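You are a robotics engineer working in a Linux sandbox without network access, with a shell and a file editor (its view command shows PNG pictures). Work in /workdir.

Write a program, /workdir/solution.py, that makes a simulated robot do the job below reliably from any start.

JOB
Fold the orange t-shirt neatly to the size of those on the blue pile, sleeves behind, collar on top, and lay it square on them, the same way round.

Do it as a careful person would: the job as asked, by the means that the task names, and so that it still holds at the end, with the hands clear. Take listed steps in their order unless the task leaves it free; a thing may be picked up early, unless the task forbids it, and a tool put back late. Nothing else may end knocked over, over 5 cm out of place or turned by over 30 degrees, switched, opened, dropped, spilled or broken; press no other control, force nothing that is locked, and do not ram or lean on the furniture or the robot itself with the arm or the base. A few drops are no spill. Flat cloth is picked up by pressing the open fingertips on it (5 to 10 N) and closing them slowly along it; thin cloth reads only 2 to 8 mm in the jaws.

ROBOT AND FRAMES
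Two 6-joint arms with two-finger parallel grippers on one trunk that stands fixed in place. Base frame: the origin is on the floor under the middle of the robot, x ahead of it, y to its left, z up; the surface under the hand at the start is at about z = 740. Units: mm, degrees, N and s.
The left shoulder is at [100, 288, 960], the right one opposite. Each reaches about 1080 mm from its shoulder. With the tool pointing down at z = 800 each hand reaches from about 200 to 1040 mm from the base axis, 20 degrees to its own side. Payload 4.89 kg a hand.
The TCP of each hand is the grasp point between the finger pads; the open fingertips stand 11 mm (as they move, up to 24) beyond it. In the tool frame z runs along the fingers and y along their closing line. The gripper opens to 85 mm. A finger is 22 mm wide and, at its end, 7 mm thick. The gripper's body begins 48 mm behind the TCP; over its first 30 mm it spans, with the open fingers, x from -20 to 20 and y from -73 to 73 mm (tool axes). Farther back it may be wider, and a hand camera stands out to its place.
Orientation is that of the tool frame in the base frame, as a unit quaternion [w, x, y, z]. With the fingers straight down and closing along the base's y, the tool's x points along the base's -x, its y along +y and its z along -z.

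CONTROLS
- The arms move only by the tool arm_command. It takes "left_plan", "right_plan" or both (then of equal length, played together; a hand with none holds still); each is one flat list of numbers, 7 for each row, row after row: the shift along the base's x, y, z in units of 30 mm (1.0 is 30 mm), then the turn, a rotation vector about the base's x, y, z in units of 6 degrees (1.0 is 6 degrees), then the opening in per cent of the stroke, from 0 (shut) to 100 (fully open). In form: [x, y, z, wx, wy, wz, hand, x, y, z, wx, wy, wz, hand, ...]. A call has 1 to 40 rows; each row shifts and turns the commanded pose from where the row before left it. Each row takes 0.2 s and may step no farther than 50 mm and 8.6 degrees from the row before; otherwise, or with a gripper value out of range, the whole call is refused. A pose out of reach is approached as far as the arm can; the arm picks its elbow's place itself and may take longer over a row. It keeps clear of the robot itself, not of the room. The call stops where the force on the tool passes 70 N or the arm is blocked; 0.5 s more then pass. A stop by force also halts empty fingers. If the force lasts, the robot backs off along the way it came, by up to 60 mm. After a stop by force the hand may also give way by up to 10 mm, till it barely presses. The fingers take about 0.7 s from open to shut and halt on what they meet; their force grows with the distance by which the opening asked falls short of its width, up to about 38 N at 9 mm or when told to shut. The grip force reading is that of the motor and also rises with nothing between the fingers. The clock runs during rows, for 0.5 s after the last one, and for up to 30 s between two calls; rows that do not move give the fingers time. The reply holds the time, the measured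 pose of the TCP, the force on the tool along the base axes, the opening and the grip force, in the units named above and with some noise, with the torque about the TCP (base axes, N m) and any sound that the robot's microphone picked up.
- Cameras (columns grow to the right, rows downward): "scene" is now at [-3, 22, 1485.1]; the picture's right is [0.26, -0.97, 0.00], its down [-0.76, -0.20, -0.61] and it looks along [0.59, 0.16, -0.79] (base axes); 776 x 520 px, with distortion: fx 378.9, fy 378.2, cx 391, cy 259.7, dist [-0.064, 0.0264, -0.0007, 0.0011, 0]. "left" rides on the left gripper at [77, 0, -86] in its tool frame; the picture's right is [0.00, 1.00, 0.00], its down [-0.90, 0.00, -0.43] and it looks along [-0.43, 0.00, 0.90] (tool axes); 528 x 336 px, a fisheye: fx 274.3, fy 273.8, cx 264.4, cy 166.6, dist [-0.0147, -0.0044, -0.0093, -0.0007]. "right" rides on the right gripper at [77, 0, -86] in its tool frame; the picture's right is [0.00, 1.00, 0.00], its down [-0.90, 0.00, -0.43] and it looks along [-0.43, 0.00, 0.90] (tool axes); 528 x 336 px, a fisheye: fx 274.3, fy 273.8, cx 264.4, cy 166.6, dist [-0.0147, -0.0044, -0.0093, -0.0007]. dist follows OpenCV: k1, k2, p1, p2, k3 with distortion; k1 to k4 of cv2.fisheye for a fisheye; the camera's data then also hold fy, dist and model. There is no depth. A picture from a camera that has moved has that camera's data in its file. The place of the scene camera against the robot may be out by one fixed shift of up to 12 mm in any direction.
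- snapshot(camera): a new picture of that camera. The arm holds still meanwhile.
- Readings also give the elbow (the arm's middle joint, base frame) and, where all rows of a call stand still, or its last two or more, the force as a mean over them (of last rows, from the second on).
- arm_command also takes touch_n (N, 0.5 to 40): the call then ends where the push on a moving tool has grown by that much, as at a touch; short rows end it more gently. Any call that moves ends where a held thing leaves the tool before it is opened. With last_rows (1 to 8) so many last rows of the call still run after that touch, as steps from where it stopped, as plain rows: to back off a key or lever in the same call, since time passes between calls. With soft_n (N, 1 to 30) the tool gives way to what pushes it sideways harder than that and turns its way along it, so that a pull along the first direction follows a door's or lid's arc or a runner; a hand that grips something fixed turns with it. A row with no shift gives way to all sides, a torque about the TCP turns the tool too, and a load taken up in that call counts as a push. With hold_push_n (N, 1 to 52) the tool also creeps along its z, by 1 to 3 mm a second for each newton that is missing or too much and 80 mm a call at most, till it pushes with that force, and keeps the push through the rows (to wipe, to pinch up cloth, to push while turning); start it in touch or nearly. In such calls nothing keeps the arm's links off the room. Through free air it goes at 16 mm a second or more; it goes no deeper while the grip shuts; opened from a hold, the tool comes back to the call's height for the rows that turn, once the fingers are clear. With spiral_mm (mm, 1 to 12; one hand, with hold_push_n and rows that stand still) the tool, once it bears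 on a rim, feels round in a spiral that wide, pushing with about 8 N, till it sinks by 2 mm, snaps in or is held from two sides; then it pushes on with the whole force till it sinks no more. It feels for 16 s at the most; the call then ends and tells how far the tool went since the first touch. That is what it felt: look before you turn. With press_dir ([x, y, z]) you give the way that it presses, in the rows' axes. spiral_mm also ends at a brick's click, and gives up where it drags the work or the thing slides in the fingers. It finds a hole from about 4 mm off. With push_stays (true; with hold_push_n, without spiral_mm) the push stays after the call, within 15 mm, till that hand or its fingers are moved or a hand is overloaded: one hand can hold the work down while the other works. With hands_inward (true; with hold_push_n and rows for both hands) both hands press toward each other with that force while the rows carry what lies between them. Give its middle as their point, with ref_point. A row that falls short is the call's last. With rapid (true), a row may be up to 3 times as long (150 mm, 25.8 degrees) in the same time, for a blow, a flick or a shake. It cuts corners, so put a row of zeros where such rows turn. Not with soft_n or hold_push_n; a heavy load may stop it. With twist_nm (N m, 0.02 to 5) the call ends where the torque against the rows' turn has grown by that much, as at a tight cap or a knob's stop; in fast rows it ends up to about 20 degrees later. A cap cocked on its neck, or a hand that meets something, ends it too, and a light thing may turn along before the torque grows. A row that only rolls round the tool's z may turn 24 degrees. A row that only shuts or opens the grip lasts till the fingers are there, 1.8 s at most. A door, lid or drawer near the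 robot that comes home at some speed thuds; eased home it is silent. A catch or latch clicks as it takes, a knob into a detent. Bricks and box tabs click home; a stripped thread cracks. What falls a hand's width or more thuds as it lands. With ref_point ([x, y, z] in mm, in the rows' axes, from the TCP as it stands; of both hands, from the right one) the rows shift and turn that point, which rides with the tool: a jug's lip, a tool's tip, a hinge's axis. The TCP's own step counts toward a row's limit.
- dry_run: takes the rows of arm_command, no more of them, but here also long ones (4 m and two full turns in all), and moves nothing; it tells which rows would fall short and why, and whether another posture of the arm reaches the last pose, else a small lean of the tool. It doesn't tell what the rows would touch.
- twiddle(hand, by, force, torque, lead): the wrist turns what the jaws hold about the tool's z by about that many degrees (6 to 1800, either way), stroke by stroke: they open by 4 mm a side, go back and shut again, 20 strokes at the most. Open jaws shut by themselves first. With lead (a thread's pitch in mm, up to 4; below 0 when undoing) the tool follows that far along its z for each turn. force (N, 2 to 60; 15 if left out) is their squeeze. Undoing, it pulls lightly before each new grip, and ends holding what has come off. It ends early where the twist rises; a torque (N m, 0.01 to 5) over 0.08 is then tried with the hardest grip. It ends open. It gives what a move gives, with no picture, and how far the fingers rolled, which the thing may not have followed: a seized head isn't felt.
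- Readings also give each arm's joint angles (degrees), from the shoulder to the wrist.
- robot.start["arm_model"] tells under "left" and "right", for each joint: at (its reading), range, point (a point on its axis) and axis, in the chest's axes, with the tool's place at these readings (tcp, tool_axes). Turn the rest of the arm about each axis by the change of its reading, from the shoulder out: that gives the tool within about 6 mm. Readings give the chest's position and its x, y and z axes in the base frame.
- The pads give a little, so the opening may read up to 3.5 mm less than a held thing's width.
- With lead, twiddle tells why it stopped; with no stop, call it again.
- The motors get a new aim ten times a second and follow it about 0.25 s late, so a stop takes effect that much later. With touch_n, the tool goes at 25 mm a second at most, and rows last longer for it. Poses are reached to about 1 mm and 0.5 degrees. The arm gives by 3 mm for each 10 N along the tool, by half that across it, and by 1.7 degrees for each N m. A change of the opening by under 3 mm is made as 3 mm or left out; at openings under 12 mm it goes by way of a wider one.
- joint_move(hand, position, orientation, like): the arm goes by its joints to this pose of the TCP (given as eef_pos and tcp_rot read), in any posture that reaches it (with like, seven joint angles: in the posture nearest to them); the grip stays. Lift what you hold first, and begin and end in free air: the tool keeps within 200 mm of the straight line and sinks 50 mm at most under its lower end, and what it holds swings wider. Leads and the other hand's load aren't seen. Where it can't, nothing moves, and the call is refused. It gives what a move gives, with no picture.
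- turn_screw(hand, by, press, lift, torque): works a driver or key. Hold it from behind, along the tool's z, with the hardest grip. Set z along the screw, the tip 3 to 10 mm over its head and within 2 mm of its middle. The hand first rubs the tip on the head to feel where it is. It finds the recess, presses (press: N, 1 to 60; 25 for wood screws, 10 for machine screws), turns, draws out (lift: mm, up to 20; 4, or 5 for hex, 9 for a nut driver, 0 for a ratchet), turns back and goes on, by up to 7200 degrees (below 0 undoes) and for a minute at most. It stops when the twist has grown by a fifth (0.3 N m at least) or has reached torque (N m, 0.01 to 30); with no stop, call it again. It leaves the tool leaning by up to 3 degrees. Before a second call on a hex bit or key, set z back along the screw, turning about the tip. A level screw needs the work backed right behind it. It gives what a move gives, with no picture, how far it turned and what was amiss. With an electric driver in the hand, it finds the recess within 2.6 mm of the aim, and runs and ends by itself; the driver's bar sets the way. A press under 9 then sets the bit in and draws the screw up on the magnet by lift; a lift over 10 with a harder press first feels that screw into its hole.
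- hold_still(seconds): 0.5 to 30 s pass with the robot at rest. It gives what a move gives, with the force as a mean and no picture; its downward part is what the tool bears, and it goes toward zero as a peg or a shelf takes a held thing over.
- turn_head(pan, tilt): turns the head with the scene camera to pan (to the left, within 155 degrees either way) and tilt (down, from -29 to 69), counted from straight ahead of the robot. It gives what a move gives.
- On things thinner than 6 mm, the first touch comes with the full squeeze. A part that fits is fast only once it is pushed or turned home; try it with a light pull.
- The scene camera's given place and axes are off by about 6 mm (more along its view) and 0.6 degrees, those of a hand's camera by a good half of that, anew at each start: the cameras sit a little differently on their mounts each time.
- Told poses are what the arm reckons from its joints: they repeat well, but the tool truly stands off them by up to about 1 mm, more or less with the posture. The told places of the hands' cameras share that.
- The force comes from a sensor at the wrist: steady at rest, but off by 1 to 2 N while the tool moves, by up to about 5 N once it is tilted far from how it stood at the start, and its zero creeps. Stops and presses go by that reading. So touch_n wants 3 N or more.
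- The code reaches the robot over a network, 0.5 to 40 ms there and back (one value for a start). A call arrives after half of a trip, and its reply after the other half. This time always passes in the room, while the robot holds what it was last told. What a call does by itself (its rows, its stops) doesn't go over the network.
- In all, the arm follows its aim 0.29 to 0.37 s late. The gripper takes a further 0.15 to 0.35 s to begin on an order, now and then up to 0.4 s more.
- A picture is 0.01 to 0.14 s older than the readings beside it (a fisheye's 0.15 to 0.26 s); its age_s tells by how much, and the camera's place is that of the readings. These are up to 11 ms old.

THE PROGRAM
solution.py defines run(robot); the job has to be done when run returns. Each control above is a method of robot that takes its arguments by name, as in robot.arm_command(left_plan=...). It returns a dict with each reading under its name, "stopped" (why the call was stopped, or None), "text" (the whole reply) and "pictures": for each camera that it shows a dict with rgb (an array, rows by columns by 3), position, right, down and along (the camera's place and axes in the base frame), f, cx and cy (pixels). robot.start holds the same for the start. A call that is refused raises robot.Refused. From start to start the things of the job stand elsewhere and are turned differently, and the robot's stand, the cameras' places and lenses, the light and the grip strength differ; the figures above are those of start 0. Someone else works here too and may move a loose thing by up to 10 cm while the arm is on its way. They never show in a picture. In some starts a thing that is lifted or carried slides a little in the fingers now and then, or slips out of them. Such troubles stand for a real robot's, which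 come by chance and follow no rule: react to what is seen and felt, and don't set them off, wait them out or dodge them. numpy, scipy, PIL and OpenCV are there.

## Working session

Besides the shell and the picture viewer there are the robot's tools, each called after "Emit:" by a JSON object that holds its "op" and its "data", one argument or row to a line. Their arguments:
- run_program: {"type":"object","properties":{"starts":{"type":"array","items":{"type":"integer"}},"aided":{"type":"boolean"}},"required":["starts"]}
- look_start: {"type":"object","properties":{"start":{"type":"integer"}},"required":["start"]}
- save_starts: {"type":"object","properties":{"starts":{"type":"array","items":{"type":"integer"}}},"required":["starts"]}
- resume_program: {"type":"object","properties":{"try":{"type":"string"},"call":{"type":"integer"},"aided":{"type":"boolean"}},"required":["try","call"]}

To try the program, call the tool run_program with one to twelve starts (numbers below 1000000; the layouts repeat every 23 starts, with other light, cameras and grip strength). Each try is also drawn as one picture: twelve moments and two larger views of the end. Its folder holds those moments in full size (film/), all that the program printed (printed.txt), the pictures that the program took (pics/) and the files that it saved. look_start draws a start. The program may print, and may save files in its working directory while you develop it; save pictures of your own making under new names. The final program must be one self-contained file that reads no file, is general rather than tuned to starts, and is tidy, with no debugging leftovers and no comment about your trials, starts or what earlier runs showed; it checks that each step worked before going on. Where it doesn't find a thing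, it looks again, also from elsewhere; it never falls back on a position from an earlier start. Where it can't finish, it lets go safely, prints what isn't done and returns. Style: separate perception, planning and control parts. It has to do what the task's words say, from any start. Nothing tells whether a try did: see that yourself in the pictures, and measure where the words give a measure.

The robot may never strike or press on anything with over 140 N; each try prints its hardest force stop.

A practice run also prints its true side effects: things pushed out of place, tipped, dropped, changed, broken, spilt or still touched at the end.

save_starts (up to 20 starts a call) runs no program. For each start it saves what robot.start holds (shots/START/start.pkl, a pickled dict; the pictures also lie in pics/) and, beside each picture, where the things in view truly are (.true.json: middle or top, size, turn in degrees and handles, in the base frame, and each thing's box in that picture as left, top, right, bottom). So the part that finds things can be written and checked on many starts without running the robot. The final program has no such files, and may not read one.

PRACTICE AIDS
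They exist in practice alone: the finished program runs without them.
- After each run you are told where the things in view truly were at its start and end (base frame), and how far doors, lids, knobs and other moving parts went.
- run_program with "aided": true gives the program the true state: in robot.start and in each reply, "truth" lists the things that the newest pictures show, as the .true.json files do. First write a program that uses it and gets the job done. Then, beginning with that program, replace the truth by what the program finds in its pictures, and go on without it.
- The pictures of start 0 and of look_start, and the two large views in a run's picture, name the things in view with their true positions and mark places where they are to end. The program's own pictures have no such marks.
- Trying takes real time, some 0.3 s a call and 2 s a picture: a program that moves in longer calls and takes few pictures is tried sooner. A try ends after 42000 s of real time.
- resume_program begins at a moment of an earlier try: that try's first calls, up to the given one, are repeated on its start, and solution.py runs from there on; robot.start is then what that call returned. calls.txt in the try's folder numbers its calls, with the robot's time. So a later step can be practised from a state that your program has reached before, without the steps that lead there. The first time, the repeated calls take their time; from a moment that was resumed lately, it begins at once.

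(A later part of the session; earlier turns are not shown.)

```bash
cd /workdir; sed -n 1,700p solution.py
```

```text
"""Folds the crumpled orange t-shirt and lays it on the blue pile.

The shirt is spread by passing it from corner to corner until both hands hold its hem. It is laid face
down and folded in half, its sides are folded in, and it is turned over onto the pile.
Lengths are in mm and angles in degrees; heights count from the table's top.
"""
from functools import partial
from itertools import product

import cv2
import numpy as np
from scipy.spatial.transform import Rotation

HANDS = ("left", "right")
SIDE = {"left": 1, "right": -1}
OTHER = {"left": "right", "right": "left"}
ATTEMPTS = 10
TABLE_Z = 740.0
AHEAD = (620, 1000, -500, 500)  # where the table's colour is sampled before its edges are known
TIP = 23.0  # from the TCP to the ends of the nearly shut fingers

# The t-shirt laid flat, in a frame between its neck points that points toward the hem.
LENGTH = 470.0
NECK, SLEEVE_TIP, SLEEVE_END, ARMPIT, HEM = np.array([(0, 58), (114, 260), (197, 216), (195, 172), (LENGTH, 173)], float)
# The folded ones, in a frame at their middle that points away from the collar.
PILE_SIZE, PILE_TOP, PILE_HEIGHT = np.array([244.0, 215.0]), np.array([228.0, 200.0]), 41.0
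FOLD = 238.0  # where the shirt is folded across
CREASE = 86.0  # where its sides are folded in
DRAG = 170.0  # how far it is drawn over the table as it lands, which opens its sleeves


class Setback(Exception):
    """A step did not turn out as it should."""


# ---------------------------------------------------------------- Geometry

def unit(v):
    v = np.asarray(v, float)
    return v / max(np.linalg.norm(v), 1e-9)


def heading(degrees):
    return np.array([np.cos(np.radians(degrees)), np.sin(np.radians(degrees))])


def angle(v):
    return float(np.degrees(np.arctan2(v[1], v[0])))


def wrap(degrees, period=360):
    return (degrees + period / 2) % period - period / 2


def leftward(v):
    return np.array([-v[1], v[0]])


def mirror(points, side=-1):
    return np.asarray(points, float) * (1, side)


def distance(a, b):
    return float(np.linalg.norm(np.asarray(a)[:2] - np.asarray(b)[:2]))


def above(xy, height):
    return np.array([xy[0], xy[1], TABLE_Z + height], float)


def around(xy, radius):
    return xy[0] - radius, xy[0] + radius, xy[1] - radius, xy[1] + radius


def plane(bounds, cell, height):
    """A level grid of points."""
    x, y = np.meshgrid(np.arange(bounds[0], bounds[1], float(cell)), np.arange(bounds[2], bounds[3], float(cell)), indexing="ij")
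    return np.stack([x, y, np.full_like(x, TABLE_Z + height)], -1)


def inside(bounds, xy, margin=0.0):
    x, y = xy[..., 0], xy[..., 1]
    return (x > bounds[0] + margin) & (x < bounds[1] - margin) & (y > bounds[2] + margin) & (y < bounds[3] - margin)


class Frame:
    """A place and a direction in the table's plane; local points are (along, to the left)."""

    def __init__(self, origin, turn):
        self.origin, self.turn = np.array(origin[:2], float), float(turn)
        self.axes = np.array([heading(turn), heading(turn + 90)])

    def place(self, local):
        return self.origin + np.asarray(local, float) @ self.axes

    def direction(self, local):
        return np.asarray(local, float) @ self.axes

    def local(self, point):
        return (np.asarray(point, float)[..., :2] - self.origin) @ self.axes.T

    def moved(self, along=0.0, left=0.0, turn=0.0):
        return Frame(self.place((along, left)), self.turn + turn)

    def side(self, hand):
        """+1 if that hand works on this frame's left, else -1."""
        return SIDE[hand] if self.axes[0][0] > 0 else -SIDE[hand]


# ---------------------------------------------------------------- Perception

def project(camera, points):
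    """Pixels of points in the base frame, and their distances from the lens."""
    d = np.asarray(points, float) - camera["position"]
    x, y, z = d @ camera["right"], d @ camera["down"], d @ camera["along"]
    k = camera["dist"]
    if camera["model"] == "fisheye":
        r = np.maximum(np.hypot(x, y), 1e-9)
        t = np.arctan2(r, z)
        bent = t * np.polyval([k[3], k[2], k[1], k[0], 1], t * t)
        u, v, seen = x * bent / r, y * bent / r, t < 1.02
    else:
        a, b = x / np.maximum(z, 1e-6), y / np.maximum(z, 1e-6)
        r2 = np.minimum(a * a + b * b, 9)
        gain = np.polyval([k[4], k[1], k[0], 1], r2)
        u = a * gain + 2 * k[2] * a * b + k[3] * (r2 + 2 * a * a)
        v = b * gain + k[2] * (r2 + 2 * b * b) + 2 * k[3] * a * b
        seen = r2 < 3
    pixels = np.stack([u * camera["f"] + camera["cx"], v * camera["fy"] + camera["cy"]], -1)
    pixels[~seen] = -1000
    return pixels.astype(np.float32), np.linalg.norm(d, axis=-1)


def hidden(camera, points):
    """Which points lie behind a part of the robot (camera["bodies"]: rods with radii)."""
    rays = points - camera["position"]
    rays /= np.linalg.norm(rays, axis=-1, keepdims=True)
    covered = np.zeros(points.shape[:-1], bool)
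    for a, b, radius in camera["bodies"]:
        steps = int(np.linalg.norm(b - a) / (0.6 * radius)) + 2
        for ball in np.linspace(a, b, steps) - camera["position"]:
            if ball @ ball > (1.1 * radius) ** 2:
                covered |= rays @ ball > np.sqrt(ball @ ball - radius ** 2)
    return covered


def colour_gains(pictures):
    """For each picture, the gains that undo a strong colour cast, found by comparing the same places in all of them."""
    points = plane((300, 1000, -500, 500), 8, 0)
    colours = np.array([cv2.remap(camera["rgb"], project(camera, points)[0], None, cv2.INTER_LINEAR) for camera in pictures], float)
    clear = ((colours > 25) & (colours < 215)).all((0, 3)) & ~np.any([hidden(camera, points) for camera in pictures], 0)
    if clear.sum() < 100:
        return np.ones((len(pictures), 3))
    tints = np.log(colours[:, clear] / colours[:, clear, 1:2])
    casts = np.median(tints - np.median(tints, 0), 1)
    casts[np.abs(casts).max(1) < 0.12] = 0
    return np.exp(casts.max(1, keepdims=True) - casts)


def glare_level(red):
    """The level at which the red saturates, which slopes across the picture; None if it nowhere does."""
    flat = (red > 110) & (cv2.morphologyEx(red, cv2.MORPH_GRADIENT, disc(2)) < 6)
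    if np.sum(flat & (red > 205)) < 1500:
        return None
    places = (2 * np.dstack(np.indices(red.shape)) - red.shape) / red.shape[1]
    where, shade, slope = places[flat][::41], np.log(red[flat][::41]), np.zeros(2)
    for step, count in ((0.06, 16), (0.012, 4)):
        slopes = slope + step * np.array(list(product(range(-count, count + 1), repeat=2)))
        rises = slopes @ where.T
        tops = np.percentile(shade - rises, 95, axis=1)
        fits = np.exp(-((shade - np.minimum(tops[:, None] + rises, np.log(255))) / 0.015) ** 2).sum(1)
        best = np.argmax(fits - 250 * np.linalg.norm(slopes, axis=1))
        slope = slopes[best]
    return np.minimum(np.exp(tops[best] + places @ slope), 255).astype(np.float32)


def balanced(rgb):
    """The picture scaled so that its glare is white."""
    smooth = cv2.GaussianBlur(rgb.astype(np.float32), (0, 0), 0.7)
    level = glare_level(smooth[..., 0])
    if level is not None:
        smooth = np.minimum(smooth * (level.max() / level)[..., None], 255)
    pixels = smooth.reshape(-1, 3)[::5]
    glare = pixels[pixels.sum(1) >= np.percentile(pixels.sum(1), 98)].mean(0)
    return smooth * (255 / (glare if glare.min() > 205 else np.float32(max(glare.max(), 235))))


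def table_tone(camera, picture, table):
    """The table's redness (r - g) / r and its blue level in the sun."""
    corners = project(camera, plane(np.add(table, (20, -20, 20, -20)), 10, 0))[0].reshape(-1, 2).astype(np.int32)
    corners, mask = corners[corners[:, 0] > -1000], np.zeros(picture.shape[:2], np.uint8)
    if len(corners):
        cv2.fillConvexPoly(mask, cv2.convexHull(corners), 1)
    r, g, b = picture[mask > 0][::5].T
    shaded = (r > 50) & (r < 230) & (g < 1.03 * r) & (g > 0.79 * r) & (b < 0.95 * g)
    sunlit = (r > 230) & (g > r - 40) & (b > 0.73 * g)
    redness = np.percentile(1 - g[shaded] / r[shaded], 35) if shaded.sum() > 300 else 0.08
    if sunlit.sum() < 300:
        return redness, 230
    return max(redness, np.median((r - g)[sunlit]) / 200), np.percentile(b[sunlit], 55)


def disc(radius):
    return cv2.getStructuringElement(cv2.MORPH_ELLIPSE, (2 * int(radius) + 1,) * 2)


def shadow_rim(shadow, pale, light, cell):
    """A shadow with its soft rim: the cells near it, and the pale ones in which the light rises steadily from there."""
    light = cv2.GaussianBlur(light, (0, 0), 3 / cell)
    shadow = cv2.morphologyEx(shadow.astype(np.uint8), cv2.MORPH_OPEN, disc(5 / cell))
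    reached = shadow > 0
    for _ in range(8):
        reached |= pale & (light > cv2.erode(np.where(reached, light, 999), disc(18 / cell)) + 2)
    return reached | (cv2.dilate(shadow, disc(18 / cell)) > 0)


def orange(r, g, b, tone, cell, wary=True):
    """Per cell: +1 for orange cloth, -1 for anything else, and how far that can be trusted."""
    excess = r - g - max(tone[0], 0.04) * np.minimum(r, 200)
    needed = np.minimum(3 + 0.12 * r, 19)
    vote = np.clip((excess - needed) / (0.5 * needed + 2), -1, 1)
    trust = np.interp(g, [225, 245], [1, 0.02]) * np.interp(r, [12, 30], [0.05, 1])
    # Cloth in full sun fades to the same cream as the table does at the rim of a shadow.
    faded = np.clip(np.maximum(excess - 13, np.interp(tone[1], [140, 240, 252, 254], [100, 200, 222, 238]) - b) / 11, -1, 1)
    if wary:
        doubtful = shadow_rim((r > 20) & (r < 235) & (vote < -0.3), (excess < 15) & (b > 0.765 * g), b, cell)
        faded = np.where(doubtful, np.minimum(faded, np.maximum(excess - 28, 0) / 11), faded)
    sunlit = (r > 243) & (faded > vote)
    vote = np.maximum(np.where(sunlit, faded, vote), np.interp(g, [235, 250], [-1, -0.7]))
    return vote, np.where(sunlit & (faded > 0), np.maximum(trust, 0.2), trust)


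def blue(r, g, b, tone, cell):
    return np.clip((b - 1.05 * r - 2) / (0.03 * b + 2), -1, 1), np.interp(r, [235, 250], [1, 0.05])


def bare(r, g, b, tone, cell):
    """+1 for the table's own top, -1 for the browner ground and for anything blue."""
    pale = np.clip((r * (tone[0] + 0.07) - (r - g)) / (0.03 * r + 1), -1, 1)
    return np.minimum(pale, -blue(r, g, b, tone, cell)[0]), np.interp(r, [15, 40], [0.05, 1])


class TopView:
    """What pictures show of a level plane, as a map from +1 (yes) over 0 (not seen) to -1 (no)."""

    def __init__(self, pictures, bounds, table=None, judge=orange, height=2.0, cell=2.0):
        self.corner, self.cell = np.array([bounds[0], bounds[2]], float), cell
        points = plane(bounds, cell, height)
        self.xy = points[..., :2]
        self.layers = [self._layer(camera, points, judge, table or AHEAD) for camera in pictures]
        total = sum(weight for _, _, weight in self.layers)
        votes = sum(vote * weight for _, vote, weight in self.layers) / (total + 0.002)
        filled = cv2.morphologyEx(votes.astype(np.float32), cv2.MORPH_CLOSE, disc(4.5 / cell))
        self.map = cv2.morphologyEx(filled, cv2.MORPH_OPEN, disc(3 / cell))
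        if table is not None:
            self.map[~inside(table, self.xy, 8)] = -0.3

    def _layer(self, camera, points, judge, table):
        pixels, reach = project(camera, points)
        picture = balanced(camera["rgb"])
        colours = cv2.remap(picture, pixels, None, cv2.INTER_LINEAR)
        framed = inside((0, picture.shape[1] - 1, 0, picture.shape[0] - 1), pixels, 2)
        covered = cv2.resize(hidden(camera, points[::3, ::3]).astype(np.float32), framed.shape[::-1]) > 0.01
        vote, trust = judge(*np.moveaxis(colours, -1, 0), table_tone(camera, picture, table), self.cell)
        return colours, vote, trust * (framed & ~covered) * (550 / reach) ** 6

    def at(self, points, image=None):
        cells = ((np.asarray(points) - self.corner) / self.cell).astype(np.float32)
        flat = cells.reshape(-1, 2)[:, ::-1]
        flat = np.resize(flat, (len(flat) // 1000 + 1, 1000, 2))
        values = cv2.remap(self.map if image is None else image, flat, None, cv2.INTER_LINEAR)
        return values.ravel()[:cells.size // 2].reshape(cells.shape[:-1])

    def blob(self, near=None):
        """The points of the largest patch, or of a large one nearest to a place."""
        mask = cv2.morphologyEx((self.map > 0.1).astype(np.uint8), cv2.MORPH_OPEN, disc(4.5 / self.cell))
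        joined = cv2.morphologyEx(mask, cv2.MORPH_CLOSE, disc(11 / self.cell))
        count, labels, stats, _ = cv2.connectedComponentsWithStats(joined)
        if count < 2:
            return np.zeros((0, 2))
        areas = stats[1:, cv2.CC_STAT_AREA]
        patches = [self.xy[labels == i + 1] for i in np.argsort(-areas) if areas[i] > 0.2 * areas.max()]
        if near is None:
            return patches[0]
        return min(patches, key=lambda patch: np.linalg.norm(patch - near, axis=1).min())

    def edges(self, points, normals, span, blur=9):
        """How far along each normal the map steps from yes to no, and how clearly (0 to 1)."""
        offsets = np.arange(-span - blur, span + blur + 1.0)
        profile = self.at(points[:, None] + normals[:, None] * offsets[:, None])
        kernel = np.array([[1] * blur + [0] + [-1] * blur], np.float32) / (2 * blur)
        step, offsets = cv2.filter2D(profile, -1, kernel)[:, blur:-blur], offsets[blur:-blur]
        best = np.argmax(step - 0.1 * np.abs(offsets) / span, axis=1)
        return offsets[best], step[np.arange(len(best)), best]


def outline(*lines, spacing=8.0):
    """Points and outward normals along lines that have the cloth on their left."""
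    points, normals = [], []
    for line in lines:
        for a, b in zip(np.array(line[:-1], float), np.array(line[1:], float)):
            count = max(1, round(distance(a, b) / spacing))
            points += [a + (b - a) * (i + 0.5) / count for i in range(count)]
            normals += [-leftward(unit(b - a))] * count
    return np.array(points), np.array(normals)


def symmetric(*line):
    """The outline of a line on a frame's left and of its mirror image."""
    return outline(line, mirror(line[::-1]))


def box(length, width):
    return symmetric((length / 2, 0), (length / 2, width / 2), (-length / 2, width / 2), (-length / 2, 0))


def fit_outline(view, shape, guess, shift=60.0, turn=15.0):
    """The frame near a guess in which an outline matches the view, and how well (1 at best)."""
    points, normals = shape
    middle = points.mean(0)
    steps = np.arange(-shift, shift + 1, 7.0)
    shifts = np.stack(np.meshgrid(steps, steps), -1).reshape(-1, 1, 2)
    best = -np.inf
    for extra in np.arange(-turn, turn + 0.1, 2.5):
        frame = Frame(guess.place(middle), guess.turn + extra).moved(*-middle)
        p, n = frame.place(points[::2]), frame.direction(normals[::2])
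        score = (view.at(p - 8 * n + shifts) - view.at(p + 8 * n + shifts)).mean(1)
        score -= 0.1 * np.linalg.norm(shifts[:, 0], axis=1) / 100
< truncated lines 329-385 >
...the direction unless that is known."""
    view = TopView([picture], around(near, 270), None, blue, PILE_HEIGHT - 3, 1.5)
    points = view.blob(near)
    if len(points) < 500:
        return None
    middle, _, square = cv2.minAreaRect(points.astype(np.float32))
    turns = (square, square + 90) if turn is None else (turn + wrap(square - turn, 90),)
    pile, match = max((fit_outline(view, box(*PILE_TOP), Frame(middle, t), 21, 7.5) for t in turns),
                      key=lambda fit: fit[1])
    if turn is None:
        collar = symmetric((-105, 62), (-85, 56), (-72, 48), (-64, 40), (-50, 30), (-44, 15), (-43, 0))
        lead = seam_depth(view, pile, collar) - seam_depth(view, pile.moved(turn=180), collar)
        if abs(lead) < 0.012:
            return None
        pile = pile.moved(turn=180 * (lead < 0))
    return pile if match > 0.5 else None


def track_pile(pictures, pile):
    """The pile's frame, changed only if the pictures show clearly that it has been moved."""
    view = TopView(pictures, around(pile.origin, 300), None, blue, PILE_HEIGHT - 3, 2.5)
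    (moved, new), (_, old) = (fit_outline(view, box(*PILE_TOP), pile, *slack) for slack in ((112, 20), (7, 2.5)))
    return moved if new > max(old + 0.15, 0.45) else pile


def find_shirt(pictures, table):
    """Points all over the orange shirt, or None."""
    points = TopView(pictures, table, table, orange, 6, 3).blob()
    return points if 12000 < len(points) * 3 ** 2 < 260000 else None


def find_sleeves(view, laid, ends):
    """Each hand's sleeve tip and the way it points, in a shirt that two hands have laid down by two corners.

    laid points the way the hands went and ends are their last places. They held both sleeves, or a sleeve
    and the opposite corner of the hem. Returns None if the shirt looks like neither.
    """
    held = {hand: (ends[hand], laid.side(hand) * laid.axes[1]) for hand in HANDS}
    options = [(find_skirt(view, laid)[1], held)]
    for hand in HANDS:
        side = -laid.side(hand)
        sleeve, hem = mirror(SLEEVE_TIP, -side), mirror(HEM, side)
        turned = Frame((0, 0), angle(ends[OTHER[hand]] - ends[hand]) - angle(hem - sleeve))
        guess = Frame((ends["left"] + ends["right"]) / 2 - turned.place((sleeve + hem) / 2), turned.turn)
        line = [ARMPIT + (90, 0), ARMPIT, SLEEVE_END, SLEEVE_TIP, NECK, (12, 0), mirror(NECK)]
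        shirt, match = fit_outline(view, outline(mirror(line, side)[::side]), guess, 60, 20)
        loose = shirt.place(mirror(SLEEVE_TIP, side)), shirt.direction(mirror(heading(100), side))
        options.append((match, {**held, OTHER[hand]: loose}))
    match, sleeves = max(options, key=lambda option: option[0])
    return sleeves if match > 0.55 else None


def find_trailing_corner(view, laid):
    """The corner that hung lowest when the shirt was laid down, and so was in neither hand; None if it is not seen."""
    points = view.blob(laid.origin)
    return points[laid.local(points)[:, 0].argmin()] if len(points) else None


def find_skirt(view, laid):
    """The shirt's frame, from its lower half, after it was laid down by both sleeves; and how well that fits."""
    return fit_outline(view, symmetric((LENGTH, 0), HEM, HEM - (170, 0)), laid.moved((SLEEVE_TIP[0] + SLEEVE_END[0]) / 2, turn=180), 70, 15)


def find_collar(view, guess):
    """The shirt's frame, from its collar and shoulders, while the hem is still held up; and how well that fits."""
    return fit_outline(view, symmetric(0.6 * NECK + 0.4 * SLEEVE_TIP, NECK, (10, 25), (12, 0)), guess, 42, 5)


def find_halved(view, guess):
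    """The shirt's frame, from the corners of the body folded in half; and how well that fits."""
    side = HEM[1] + 6
    fold, hem = symmetric((FOLD + 8, 0), (FOLD + 8, side), (FOLD - 26, side)), symmetric((54, side), (28, side))
    return fit_outline(view, (np.vstack([fold[0], hem[0]]), np.vstack([fold[1], hem[1]])), guess, 21, 7.5)


def find_cuff(view, shirt, side):
    """A point on the outer edge of a sleeve, and that edge's normal; None if no sleeve stands out from the body."""
    along = np.arange(20, 231, 5.0)
    line = np.column_stack([along, np.full_like(along, 218 * side)])
    offsets, clear = view.edges(shirt.place(line), np.tile(side * shirt.axes[1], (len(along), 1)), 60, 14)
    out = 218 + offsets
    corners = np.where(clear > 0.4, np.clip(out, 165, 200), HEM[1])
    beyond = (out - np.interp(along, (30, 220), (np.median(corners[:5]), np.median(corners[-5:])))) * (clear > 0.4)
    along, out = along[beyond > 10], out[beyond > 10]
    if len(along) < 10 or np.sum(beyond > 20) < 5:
        return None
    middle = np.clip(155, along[3], along[-5])
    near = np.argsort(np.abs(along - middle))[:7]
    slope, there = np.polyfit(along[near] - middle, out[near], 1)
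    return shirt.place((middle, side * there)), shirt.direction(unit((-np.clip(slope, -0.6, 0.4), side)))


def measure_folded(picture, frame, table, height):
    """The folded shirt's middle, its size and how far anything sticks out of it; None if it is not seen.

    A sunlit edge may or may not be cloth, and beyond the table the ground looks like the shirt.
    Within that doubt, the edges are taken to be those of a shirt of the pile's size at the given frame.
    """
    def edges(points):
        low, high = np.percentile(frame.local(points), (1.5, 98.5), axis=0)
        return np.array([-low, high]) + 0.0155 * (high - low)

    views = [TopView([picture], around(frame.origin, 350), table, partial(orange, wary=wary), height) for wary in (True, False)]
    sure, likely = (view.blob(frame.origin) for view in views)
    if min(len(sure), len(likely)) < 1000:
        return None
    cells = views[0].xy
    due = edges(cells[on_pile(frame, cells) & inside(table, cells, 8)])
    found = np.clip(due, edges(sure), edges(likely))
    low, high = found - due
    stray = (np.array([-frame.local(sure), frame.local(sure)]).max(1) - found).max()
    return frame.moved(*(high - low) / 2), PILE_SIZE + low + high, stray


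# ---------------------------------------------------------------- Planning

def shoulder(hand):
    return np.array([60.0, 420.0 * SIDE[hand], 960.0])


def bearing(hand, xy):
    """The direction in which the arm reaches out to a place; as a yaw, the middle of the wrist's range."""
    return angle(np.asarray(xy)[:2] - shoulder(hand)[:2]) + 12 * SIDE[hand]


def tool_down(yaw=0.0, lean=(0.0, 0.0)):
    """Fingers down. At yaw 0 they close along y, the camera toward the robot; they point along lean (degrees)."""
    return (Rotation.from_rotvec([lean[1], -lean[0], 0], degrees=True)
            * Rotation.from_euler("z", yaw, degrees=True) * Rotation.from_quat([0, 1, 0, 0]))


class Pose:
    """The fingertips' place, the tool's yaw and lean, and the opening in mm (None: as it is)."""

    def __init__(self, tip, yaw, lean=(0.0, 0.0), opening=None):
        self.tip, self.yaw, self.lean, self.opening = np.array(tip, float), float(yaw), np.array(lean, float), opening

    def rotation(self):
        return tool_down(self.yaw, self.lean)

    def but(self, shift=(0, 0, 0), **changes):
        return Pose(**{**vars(self), "tip": self.tip + shift, **changes})


class Posture:
    """Where an arm's links stand, elbow up, for a pose of its tool. Its stretch spans upper arm and forearm."""

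    def __init__(self, hand, pose):
        self.tip, self.axes = pose.tip, pose.rotation().as_matrix()
        self.base, forward = shoulder(hand), self.axes[:, 2]
        self.wrist = self.tip - (242 + TIP) * forward
        reach = self.wrist - self.base
        swing = angle(reach) + SIDE[hand] * np.degrees(np.arcsin(min(134 / np.hypot(*reach[:2]), 1)))
        out, across = np.append(heading(swing), 0), np.append(heading(swing + 90), 0)
        self.knuckle = self.wrist - 100 * unit(np.cross(forward, across))
        ahead, up = (self.knuckle - self.base) @ out, self.knuckle[2] - self.base[2]
        self.stretch = np.hypot(ahead, up)
        rise = np.arctan2(up, ahead) + np.arccos(np.clip((425 ** 2 + self.stretch ** 2 - 392 ** 2) / (850 * self.stretch), -1, 1))
        self.elbow = self.base + 425 * (np.cos(rise) * out + [0, 0, np.sin(rise)])
        self.forearm_end = self.base + ahead * out + [0, 0, up]
        self.inset = -138 * SIDE[hand] * across

    def on_tool(self, x, y, z):
        return self.tip + self.axes @ [x, y, z - TIP]

    def rods(self, opening):
        """The arm and its gripper as rods (end, end, radius)."""
        tool = self.on_tool
        rods = [(self.base + self.inset, self.elbow + self.inset, 70), (self.elbow + self.inset, self.elbow, 75),
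                (self.elbow, self.forearm_end, 52), (self.forearm_end, self.knuckle, 55), (self.knuckle, self.wrist, 55),
                (self.wrist, tool(0, 0, -140), 50), (tool(0, 0, -140), tool(0, 0, -75), 40), (tool(60, 0, -105), tool(85, 0, -100), 30)]
        for side in (1, -1):
            pad = side * (opening / 2 + 5)
            rods += [(tool(0, pad, TIP - 10 - opening / 8), tool(0, pad, -20), 14), (tool(0, pad + 8 * side, -25), tool(0, 55 * side, -65), 22)]
        return rods

    def feasible(self):
        """Whether the arm gets there, with its camera clear of the table."""
        return 232 < self.stretch < 803 and self.on_tool(85, 0, -100)[2] > TABLE_Z + 45


def within_reach(hand, pose, limit=790):
    """The pose, leant outward or inward as far as the arm needs, and turned no farther than the wrist goes."""
    middle = bearing(hand, pose.tip)
    pose = pose.but(yaw=np.clip(pose.yaw, middle - 150, middle + 150))
    for _ in range(32):
        stretch = Posture(hand, pose).stretch
        if 240 < stretch < limit:
            break
        pose = pose.but(lean=pose.lean + heading(middle) * (3 if stretch > 500 else -3))
    return pose


def viewpoint(hand, xy, height):
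    """A pose that has the hand's camera at that height over a place, or aimed at it from as near as it gets."""
    inward = unit(shoulder(hand)[:2] - xy)
    for back in range(0, 600, 15):
        lean = np.degrees(np.arctan(-back * inward / height)) - (13, 0)
        camera = above(xy + back * inward - (15, 0), height)
        pose = Pose(camera - tool_down(0, lean).apply([77, 0, -86 - TIP]), 0, lean, 85.0)
        if Posture(hand, pose).stretch < 785:
            break
    return pose


def resting(hand):
    return Pose(above((520, 450 * SIDE[hand]), 320), 0)


def on_pile(pile, xy, margin=0.0):
    return (np.abs(pile.local(xy)) < PILE_SIZE / 2 + margin).all(-1)


def rim(pile):
    return pile.place(box(*PILE_SIZE)[0])


class Grip:
    """A pinch: the fingertips come down around centre and close along across.

    outward is the side of the gripped cloth that faces away from the other hand once it hangs.
    """
    thickness = base = scoop = 0.0
    yaw, spins = None, (0,)
    press, least = 7.0, 1.2  # the force on the cloth (N), and the least that the jaws should then read

    def approach(self, hand):
        """The pose in which the open fingers just touch, with the least lean that the arm allows."""
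        middle = bearing(hand, self.centre) if self.yaw is None else self.yaw
        choices = product(self.spins, range(-39, 40, 3), range(-12, 13, 3))
        for spin, sway, tilt in sorted(choices, key=lambda c: (c[0] / 4) ** 2 + c[1] ** 2 + 3 * (c[2] - self.scoop) ** 2):
            across = heading(angle(self.across) + spin)
            height = self.base + 2 + 0.2 * self.thickness + np.sin(np.radians(np.abs([sway, tilt]))) @ (11, self.opening / 2)
            pose = Pose(above(self.centre, height), middle + wrap(angle(across) + 90 - middle, 180),
                        sway * leftward(across) - tilt * across, self.opening)
            if Posture(hand, pose).feasible() and Posture(hand, pose.but((0, 0, 80))).feasible():
                return pose
        raise Setback("the cloth is out of the %s hand's reach" % hand)

    def deepen(self):
        """Takes in more cloth, after a pinch that did not hold."""


class TopGrip(Grip):
    """A pinch into the middle of the cloth that lies on the pile."""
    opening, spins, base, thickness = 50.0, range(-90, 91, 15), PILE_HEIGHT, 20.0

    def __init__(self, pile):
        self.centre, self.across, self.outward = pile.origin, pile.axes[1], pile.axes[0]

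    def aim(self, view):
        points = view.blob(self.centre)
        points = points[np.linalg.norm(points - self.centre, axis=1) < 70]
        if len(points) < 50:
            raise Setback("the cloth is not where it was")
        self.centre = points.mean(0)


class TipGrip(Grip):
    """A pinch around a tip of the cloth."""
    opening, spins, deeper = 40.0, range(-75, 91, 15), 0.0

    def __init__(self, tip, outward):
        self.centre, self.across, self.outward = tip - 17 * outward, leftward(outward), outward

    @classmethod
    def farthest(cls, points, way):
        """The grip of the tip that lies farthest along a way."""
        depth = (points @ way).max() - points @ way
        tip = points[depth < 8].mean(0)
        near = points[(depth < 45) & (np.linalg.norm(points - tip, axis=1) < 70)]
        return cls(tip, unit(tip - near.mean(0) + 2 * way) if len(near) else way)

    def aim(self, view):
        points = view.blob(self.centre)
        points = points[np.linalg.norm(points - self.centre, axis=1) < 60]
        if len(points) < 50 or ((points - self.centre) @ self.outward).max() > 55:
            raise Setback("the cloth's tip is not where it was")
        self.centre = self.farthest(points, self.outward).centre - self.deeper * self.outward

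    def deepen(self):
        self.deeper += 10


class EdgeGrip(Grip):
    """A pinch across an edge of the cloth: one finger comes down by gap beside it, the other by bite on it.

    across is that edge's normal. At a corner, end is the normal of the other edge, which is margin away.
    """

    def __init__(self, edge, across, end=None, margin=16.0, bite=24.0, gap=7.0, **more):
        self.edge, self.across, self.outward = edge, across, across
        self.end, self.margin, self.bite, self.gap = end, margin, bite, gap
        vars(self).update(more)

    @property
    def centre(self):
        return self.edge - self.across * (self.bite - self.gap) / 2

    @property
    def opening(self):
        return self.bite + self.gap

    def aim(self, view):
        def offset(point, normal):
            offsets, clear = view.edges(point + np.outer([-6, 0, 6], leftward(normal)), np.array([normal] * 3), 22)
            return normal * np.median(offsets) * (np.median(clear) > 0.55)

        for _ in range(2):
            self.edge = self.edge + offset(self.edge, self.across)
            if self.end is not None:
                self.edge = self.edge + offset(self.edge - 0.8 * self.bite * self.across + self.margin * self.end, self.end)
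        if view.at(self.edge - np.outer([10, 20, 30], self.across)).max() < -0.3:
            raise Setback("the cloth's edge is not where it was")

    def deepen(self):
```

```bash
cd /workdir; sed -n 325,390p solution.py; echo ......; sed -n 700,1040p solution.py
```

```text
        frame = Frame(guess.place(middle), guess.turn + extra).moved(*-middle)
        p, n = frame.place(points[::2]), frame.direction(normals[::2])
        score = (view.at(p - 8 * n + shifts) - view.at(p + 8 * n + shifts)).mean(1)
        score -= 0.1 * np.linalg.norm(shifts[:, 0], axis=1) / 100
        if score.max() > best:
            best, found = score.max(), Frame(frame.origin + shifts[score.argmax(), 0], frame.turn)
    levers = points - middle
    slopes = np.column_stack([normals, (levers[:, 0] * normals[:, 1] - levers[:, 1] * normals[:, 0]) / 100])
    for span in (14, 12, 10, 10):
        offsets, clear = view.edges(found.place(points), found.direction(normals), span)
        weighted = slopes.T * np.clip(clear - 0.4, 0, 1) / (1 + (offsets / (0.4 * span)) ** 2)
        along, left, twist = np.linalg.solve(weighted @ slopes + 0.3 * np.eye(3), weighted @ offsets)
        found = found.moved(*(middle + (along, left)), np.degrees(twist / 100)).moved(*-middle)
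    return found, float(np.clip(clear, 0, 1).mean())


def best_run(values):
    """Start and end of the stretch with the largest sum."""
    sums = np.concatenate([[0], np.cumsum(values)])
    end = np.argmax(sums - np.minimum.accumulate(sums))
    return np.argmin(sums[:end + 1]), end


def find_table(pictures):
    """The table's top as (near, far, right, left), or None."""
    view = TopView(pictures, (180, 1550, -1000, 1000), judge=bare, height=0, cell=5)
    votes = np.clip(8 * view.map, -1, 1) - 0.05
    right, left = votes.shape[1] // 4, 3 * votes.shape[1] // 4
    for _ in range(3):
        near, far = best_run(votes[:, right:left].sum(1))
        right, left = best_run(votes[near:far].sum(0))
    if min(far - near, left - right) * view.cell < 500:
        return None
    return tuple(view.corner[[0, 0, 1, 1]] + view.cell * (np.array([near, far, right, left]) - 0.5))


def seam_depth(view, frame, seam):
    """How much darker than both its sides a curved seam is, at the best place near where it is expected."""
    points, normals = frame.place(seam[0]), frame.direction(seam[1])
    shifts = frame.direction(np.stack(np.meshgrid(np.arange(-14, 15, 2.0), np.arange(-12, 13, 2.0)), -1).reshape(-1, 1, 2))
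    depths = []
    for colours, _, _ in view.layers:
        shade = cv2.GaussianBlur(np.log(colours.sum(-1) + 20), (0, 0), 1.5 / view.cell)
        inner, on, outer = (view.at(points + shifts + offset * normals, shade) for offset in (-7, 0, 7))
        depths.append(np.percentile(np.minimum(inner, outer) - on, 40, axis=1).max())
    return float(max(depths))


def shows_front(view, shirt):
    """Whether the deep scoop of the collar's front lies on top."""
    return seam_depth(view, shirt, symmetric((24, 62), (45, 55), (63, 42), (75, 22), (80, 0))) > 0.008


def find_pile(pictures, table):
    """Roughly where the blue pile is, or None."""
    points = TopView(pictures, table, table, blue, PILE_HEIGHT, 4).blob()
    return points.mean(0) if len(points) * 4 ** 2 > 0.3 * PILE_TOP.prod() else None


def measure_pile(picture, near, turn=None):
    """The pile's frame, or None if it is not seen clearly. Its collar tells the direction unless that is known."""
    view = TopView([picture], around(near, 270), None, blue, PILE_HEIGHT - 3, 1.5)
    points = view.blob(near)
    if len(points) < 500:
        return None
    middle, _, square = cv2.minAreaRect(points.astype(np.float32))
......
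    def deepen(self):
        self.bite += 8


def choose_corner(points, hand, pile, hint, missed):
    """The grip of a tip that stands out, away from the pile and from missed ones, on the hand's own side or near a hint."""
    middle = points.mean(0)
    offsets = points - middle
    score = np.linalg.norm(offsets, axis=1)
    score += 0.25 * SIDE[hand] * offsets[:, 1] if hint is None else -0.8 * np.linalg.norm(points - hint, axis=1)
    score -= 300 * on_pile(pile, points, 40) + 3 * np.maximum(np.linalg.norm(points - shoulder(hand)[:2], axis=1) - 990, 0)
    score -= sum(200 * (np.linalg.norm(points - place, axis=1) < 70) for place in missed)
    tip = points[score.argmax()]
    near = points[np.linalg.norm(points - tip, axis=1) < 60]
    return TipGrip.farthest(near, unit(tip - middle))


def pair(frame, yaws, along, height, span, lean=(0.0, 0.0)):
    """Poses of both hands, span apart across a frame."""
    return {hand: within_reach(hand, Pose(above(frame.place((along, frame.side(hand) * span / 2)), height), yaws[hand], lean))
            for hand in HANDS}


def together(poses):
    return {hand: [both[hand] for both in poses] for hand in HANDS}


class Layout:
    """Where the work is done: in a lane on the free side of the pile, which the lead hand works on."""

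    def __init__(self, table, pile, lead=None):
        self.table = table
        self.lead = lead or ("left" if pile.origin[1] < (table[2] + table[3]) / 2 else "right")
        self.other, self.free = OTHER[self.lead], SIDE[self.lead]
        self.pile_rim = rim(pile)
        self.y = self.free * max((self.free * self.pile_rim[:, 1]).max() + 285, 0)
        self.x = max(table[0] + 30, 425)
        # The last fold turns the shirt over, so it is laid out the opposite way to those on the pile.
        self.turn = 0 if pile.axes[0][0] < 0 else 180
        near, far = Frame((self.x, self.y), 180), Frame((self.x + 350, self.y), 0)
        self.first_lay, self.second_lay = (near, far) if self.turn == 0 else (far, near)

    def rope(self, hand):
        """The way on which one hand lays the hanging shirt down across the lane, as (place, height)."""
        x = max(self.table[0] + 140, 570)
        way = ((-200, 600), (-185, 500), (170, 130), (330, 20)) if hand == self.lead else ((60, 600), (50, 500), (-120, 150), (-200, 20))
        return [(np.array([x, self.y + self.free * y]), height) for y, height in way]

    def folding_place(self):
        """The shirt's frame that keeps it on the table and off the pile, and asks the least of the arms."""
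        corners = np.array([(-5, 60), (-5, 180), SLEEVE_TIP + (0, 15), SLEEVE_END + (10, 20), (330, 190)])
        corners = np.vstack([corners, mirror(corners)])
        # Along, to the side, and the reach that the arm has there without leaning; how much that counts.
        tasks = np.array([(FOLD, 85, 880, 3), (155, 235, 900, 2), (150, -25, 900, 1), (325, 160, 880, 0.5), (-DRAG, 160, 760, 0.4)])

        def cost(frame):
            places = frame.place(corners)
            total = 0.12 * (frame.turn - self.turn) ** 2 + 0.02 * abs(frame.origin[1] - self.y)
            total += 10 * np.maximum(np.array(self.table)[[0, 2]] + 25 - places, 0).sum()
            total += 10 * np.maximum(places + 25 - np.array(self.table)[[1, 3]], 0).sum()
            pile = frame.local(self.pile_rim)
            needed = np.interp(pile[:, 0], [-220, -120, -20, 220, 260, 350, 400], [0, 200, 280, 285, 220, 220, 0])
            total += 10 * max((needed - np.abs(pile[:, 1])).max(), 0)
            for hand in HANDS:
                hands = frame.place(mirror(tasks[:, :2], frame.side(hand)))
                reach = np.linalg.norm(hands - shoulder(hand)[:2], axis=1)
                total += (np.maximum(reach - tasks[:, 2], 0) + np.maximum(385 - reach, 0) + np.maximum(385 - hands[:, 0], 0)) @ tasks[:, 3]
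            return total

        start = self.x + (0 if self.turn == 0 else 300)
        choices = product(range(-20, 181, 20), range(-100, 61, 20), range(-20, 21, 5))
        return min((Frame((start + dx, self.y + self.free * dy), self.turn + turn) for dx, dy, turn in choices), key=cost)


def side_fold(hand, start, shirt, grip, height, slant):
    """The arc that takes a pinched cuff over to the other side, and the way in which the hand then leaves.

    At its end the fingers point back by slant, so that the cuff falls flat.
    """
    side = shirt.side(hand)
    held = mirror(shirt.local(start.tip[:2] - grip.opening / 2 * grip.across), side)
    end = above(shirt.place((held[0], side * (2 * CREASE + 17 - held[1]))), height)
    onward = shirt.direction(mirror(shirt.axes @ grip.across))
    spin, rise = wrap(angle(onward) - angle(grip.across), 180), 0.31 * distance(start.tip, end)
    arc = []
    for t in np.linspace(0, np.pi, 7)[1:]:
        part = (1 - np.cos(t)) / 2
        tip = start.tip + (end - start.tip) * part + [0, 0, rise * np.sin(t)]
        arc.append(within_reach(hand, Pose(tip, start.yaw + spin * t / np.pi, start.lean * (1 - part) - slant * part * onward)))
    return arc, onward


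def stacking(pile, yaws, length, span, depths, slant=0):
    """Each hand's poses that set the hanging package's collar end on the pile's and lower the rest along it.

    depths tell how much of its length each hand has gathered. The fingers come to point back by slant,
    or by as much of it as the arms have room for.
    """
    start, lean, paths = -length / 2 - 26, -slant * pile.axes[0], {}
    for hand in HANDS:
        hanging = length - depths[hand]
        end = start + hanging
        way = ((start - 15, hanging + 42, 0), (start - 3, hanging - 5, 0), (start + 0.4 * hanging, 0.68 * hanging, 0.3),
               (end - 35, 60, 0.7), (end - 3, 20, 1), (end + 25, 15, 1), (end + 56, 15, 1))
        *paths[hand], leaving = [pair(pile, yaws, along, PILE_HEIGHT + height, span, part * lean)[hand] for along, height, part in way]
        if slant > 0 and np.any(leaving.lean != lean):
            return stacking(pile, yaws, length, span, depths, slant - 6)
    return paths


def pats(hand, pile):
    """Poses in which the open fingertips press the shirt on the pile flat."""
    middle = bearing(hand, pile.origin)
    spots = [(along, left) for along, way in ((-65, 1), (0, -1), (62, 1)) for left in (25 * way, -25 * way)]
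    return [within_reach(hand, Pose(above(pile.place(spot), PILE_HEIGHT + 1), middle + wrap(pile.turn - middle, 180), opening=85.0))
            for spot in spots]


def stacking_place(table, pile, shirt):
    """The pile's frame, slid toward the robot and the folded shirt as far as both hands need to reach over it."""
    yaws = {hand: wrap(pile.turn, 180) - 90 * SIDE[hand] for hand in HANDS}
    toward = np.sign([-pile.axes[0][0], pile.local(shirt.origin)[1]])
    best, least = pile, np.inf
    for slide in sorted(product(range(0, 241, 20), range(0, 181, 20)), key=sum):
        place = pile.moved(*toward * slide)
        overhang = table[0] - rim(place)[:, 0].min()
        cost = 0.5 * sum(slide) + 40 * np.count_nonzero(slide) + any(slide) * 0.25 * max(overhang, 0) ** 2
        if cost >= least or inside((-20, 280, -130, 130), shirt.local(rim(place))).any():
            continue
        paths = stacking(place, yaws, 245, 185, dict.fromkeys(HANDS, 20))
        cost += max(8 * max(np.linalg.norm(pose.lean) - easy, 0) + 1000 * (not Posture(hand, pose).feasible())
                    for hand in HANDS for pose, easy in zip(paths[hand], (55, 49, 40, 30, 22, 20)))
        if cost < least:
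            best, least = place, cost
    return best


def push(pile, axis, by):
    """A hand, its poses and how far they slide the pile along one of its axes: by, or as much of it as the hand can."""
    way = pile.axes[axis] * np.sign(by)
    strokes = []
    for hand in HANDS:
        poses, done = [], 0.0
        yaw = bearing(hand, pile.origin) + wrap(angle(way) - bearing(hand, pile.origin), 180)
        for along in [-30, *np.linspace(0, abs(by), 6)]:
            place = pile.origin + way * (along - PILE_SIZE[axis] / 2 - 9)
            options = (Pose(above(place, abs(lean) / 6 - 6), yaw, way * lean, 85.0) for lean in (21, 14, 28, 7, 0, -7, -14, -21))
            pose = next((p for p in options if Posture(hand, p).feasible() and Posture(hand, p.but((0, 0, 100))).feasible()), None)
            if pose is None:
                break
            poses.append(pose)
            done = max(along, 0)
        merit = done + sum(pose.lean @ way for pose in poses) / 10 - distance(pile.origin, shoulder(hand)) / 100
        strokes.append((merit, hand, poses, done * np.sign(by)))
    return max(strokes, key=lambda stroke: stroke[0])[1:]


# ---------------------------------------------------------------- Control

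class Arms:
    """Moves both hands through poses, and takes pictures."""

    def __init__(self, robot):
        self.robot, self.reading = robot, robot.start
        self.opening = {hand: self.width(hand) if self.width(hand) > 15 else 0.0 for hand in HANDS}
        self.gains = {}  # for each camera, what undoes its colour cast

    def width(self, hand):
        return self.reading[hand + "_gripper_width"]

    def force(self, hand):
        return np.array(self.reading[hand + "_wrist_force"], float)

    def holds(self, hand):
        return self.opening[hand] == 0 and self.width(hand) > 0.6

    def pose(self, hand):
        w, x, y, z = self.reading[hand + "_tcp_rot"]
        rotation = Rotation.from_quat([x, y, z, w])
        forward = rotation.apply([0, 0, 1])
        tip = np.array(self.reading[hand + "_eef_pos"], float) + TIP * forward
        lean = unit(forward[:2]) * np.degrees(np.arccos(np.clip(-forward[2], -1, 1)))
        yaw = -(tool_down(0, lean).inv() * rotation).as_rotvec(degrees=True)[2]
        middle = bearing(hand, tip)
        return Pose(tip, middle + wrap(yaw - middle), lean)

    def move(self, paths, step=48.0, settle=0):
        """Takes the hands through lists of poses (None: stay), side by side, and tells whether they arrived."""
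        paths = {hand: path if isinstance(path, list) else [path] for hand, path in paths.items()}
        now, rows = {hand: self.pose(hand) for hand in paths}, {hand: [] for hand in paths}
        for k in range(max(map(len, paths.values()))):
            goal = {hand: path[k] if k < len(path) and path[k] else now[hand] for hand, path in paths.items()}
            count = max(self._rows_needed(now[hand], goal[hand], step) for hand in paths)
            for hand in paths:
                if goal[hand].opening is not None:
                    self.opening[hand] = goal[hand].opening
                rows[hand] += self._rows(now[hand], goal[hand], count, self.opening[hand])
            now = goal
        for hand in paths:
            rows[hand] += [[0.0] * 6 + rows[hand][-1][6:]] * settle
        for first in range(0, max(map(len, rows.values())), 40):
            plans = {hand + "_plan": np.ravel(rows[hand][first:first + 40]).tolist() for hand in rows}
            self.reading = self.robot.arm_command(rapid=step > 48, **plans)
            if self.reading["stopped"]:
                break
        return all(np.linalg.norm(self.pose(hand).tip - now[hand].tip) < 15 for hand in paths)

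    @staticmethod
    def _rows_needed(a, b, step):
        tilt = np.linalg.norm(b.lean - a.lean)
        way = np.linalg.norm(b.tip - a.tip) + TIP * np.radians(tilt)
        turn = abs(b.yaw - a.yaw) * (1 + tilt / 400) + tilt
        return int(max(1, np.ceil(way / step), np.ceil(turn / (step / 5 if step > 48 else 8))))

    @staticmethod
    def _rows(a, b, count, opening):
        parts = np.linspace(0, 1, count + 1)
        turns = [tool_down(a.yaw + t * (b.yaw - a.yaw), a.lean + t * (b.lean - a.lean)) for t in parts]
        places = [a.tip + t * (b.tip - a.tip) - TIP * turn.apply([0, 0, 1]) for t, turn in zip(parts, turns)]
        return [[*((places[i + 1] - places[i]) / 30), *((turns[i + 1] * turns[i].inv()).as_rotvec(degrees=True) / 6),
                 min(100.0, opening / 0.85)] for i in range(count)]

    def turn_head(self, pan, tilt):
        self.reading = self.robot.turn_head(pan=pan, tilt=tilt)

    def pictures(self, *cameras):
        bodies = [rod for hand in HANDS for rod in Posture(hand, self.pose(hand)).rods(self.width(hand))]
        taken = {name: self.robot.snapshot(camera=name)["pictures"][name] for name in cameras}
        return [dict(picture, rgb=np.minimum(picture["rgb"] * self.gains.get(name, 1.0), 255).astype(np.uint8), bodies=bodies)
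                for name, picture in taken.items()]

    def look(self, places, height):
        """Pictures from the hands' cameras over the given places, the hands kept apart."""
        places = {hand: np.array(xy, float) for hand, xy in places.items()}
        if len(places) == 2:
            gap = max(270 - places["left"][1] + places["right"][1], 0)
            places = {hand: xy + (0, SIDE[hand] * gap / 2) for hand, xy in places.items()}
        self.move({hand: viewpoint(hand, xy, height) for hand, xy in places.items()}, 110, 1)
        return self.pictures(*places)


class Hands(Arms):
    """Pinches, carries and lets go of cloth."""

    def __init__(self, robot):
        super().__init__(robot)
        self.twist = dict.fromkeys(HANDS, 0.0)

    def reach(self, paths, step=48.0, settle=0):
        """A move that has to arrive, and with whatever the hands hold."""
        holding = [hand for hand in HANDS if self.holds(hand)]
        arrived = self.move(paths, step, settle)
        for hand in holding:
            if self.opening[hand] == 0 and not self.holds(hand):
                raise Setback("the cloth slipped out of the %s hand" % hand)
        if not arrived:
            raise Setback("a hand did not get where it should")

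    def pinch(self, grips, table, tries=3):
        """Aims each grip from just above it, presses the open fingertips on the cloth and closes them."""
        for deeper in range(tries):
            touch = {hand: grip.approach(hand) for hand, grip in grips.items()}
            self.reach({hand: pose.but((0, 0, 80)) for hand, pose in touch.items()}, 110, 1)
            for (hand, grip), picture in zip(grips.items(), self.pictures(*grips)):
                grip.aim(TopView([picture], around(grip.centre, 140), table, height=2 + grip.base + grip.thickness, cell=1.5))
                touch[hand] = within_reach(hand, touch[hand].but(tip=np.append(grip.centre, touch[hand].tip[2] - deeper)), 808)
                self.twist[hand] = touch[hand].yaw - angle(grip.outward)
            idle = {hand: self.force(hand)[2] for hand in grips}
            self.reach({hand: [pose.but((0, 0, z)) for z in (44, 32, 20, 8, 0)] for hand, pose in touch.items()})
            rise = {hand: np.clip(0.3 * (self.force(hand)[2] - idle[hand] - grip.press), -2.5 - 0.2 * grip.thickness, 8)
                    for hand, grip in grips.items()}
            self.move({hand: self.pose(hand).but((0, 0, rise[hand]), opening=0.0) for hand in grips})
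            if max(map(self.width, grips)) > 13:
                self.move({hand: self.pose(hand) for hand in grips})
            grips = {hand: grip for hand, grip in grips.items()
                     if not self.holds(hand) or (self.width(hand) < grip.least and deeper < tries - 1)}
            if not grips:
                return
            self.move({hand: [self.pose(hand).but(opening=30.0), self.pose(hand).but((0, 0, 60))] for hand in grips}, 60)
            for grip in grips.values():
                grip.deepen()
        raise Setback("the fingers did not get hold of the cloth")

    def release(self, ways, brush=0.0):
        """Opens the hands and takes them away and up; first, level, by brush, to stroke the cloth flat."""
        paths = {}
        for hand, way in ways.items():
            pose = self.pose(hand)
            steps = ((brush / 2, 0), (brush, 0)) if brush else ((8, 12),)
            paths[hand] = [pose.but(opening=24.0)] + [within_reach(hand, pose.but((*(way * along), up)))
                                                      for along, up in (*steps, (brush + 12, 45), (brush + 12, 110))]
        self.move(paths)

    def facing(self, hand, outward):
        """The yaw that turns the outer side of the held cloth that way."""
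        yaw = self.pose(hand).yaw
        return yaw + wrap(self.twist[hand] + angle(outward) - yaw)

    def yaws(self, frame):
        return {hand: self.facing(hand, frame.side(hand) * frame.axes[1]) for hand in HANDS}

    def span(self):
        return distance(self.pose("left").tip, self.pose("right").tip)

    def tension(self):
        """How hard the cloth draws the hands together, apart from the sensors' offset."""
        return (self.force("right") - self.force("left")) @ unit(self.pose("left").tip - self.pose("right").tip) / 2

    def tauten(self, poses):
        """Takes the hands apart through pairs of poses until the cloth between them is taut.

        Returns how many steps that took and by how much the tension grew.
        """
        slack = self.tension()
        for steps, both in enumerate(poses, 1):
            self.reach(both)
            if self.tension() > slack + 0.7:
                break
        return steps, self.tension() - slack

    def hang(self, frame, along, height, span, step):
        """Lifts the cloth to hang across a frame and spreads it by steps until it is just taut. Returns the yaws and the span."""
        yaws = self.yaws(frame)
        top = pair(frame, yaws, along, height, span)
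        now = {hand: self.pose(hand) for hand in HANDS}
        lifted = {hand: within_reach(hand, pose.but((*(0.3 * (top[hand].tip - pose.tip)[:2]), max(200 + TABLE_Z - pose.tip[2], 0))))
                  for hand, pose in now.items()}
        self.reach(together([lifted, top]), 80, 1)
        steps, tension = self.tauten([pair(frame, yaws, along, height, span + step * k) for k in range(1, 8)])
        return yaws, span + step * (steps - np.clip(0.4 * (tension - 1.5), 0, 1))

    def lay(self, frame, length, span):
        """Lets the cloth hang taut and draws it down onto the table. Returns where the hands end."""
        yaws, span = self.hang(frame, -length - 50, length + 50, span, 25)
        way = ((-length - 35, length - 5), (-0.45 * length, 0.33 * length), (-50, 28), (0, 14))
        self.reach(together([pair(frame, yaws, along, height, span) for along, height in way]))
        return {hand: self.pose(hand).tip[:2] for hand in HANDS}


# ---------------------------------------------------------------- The job
```

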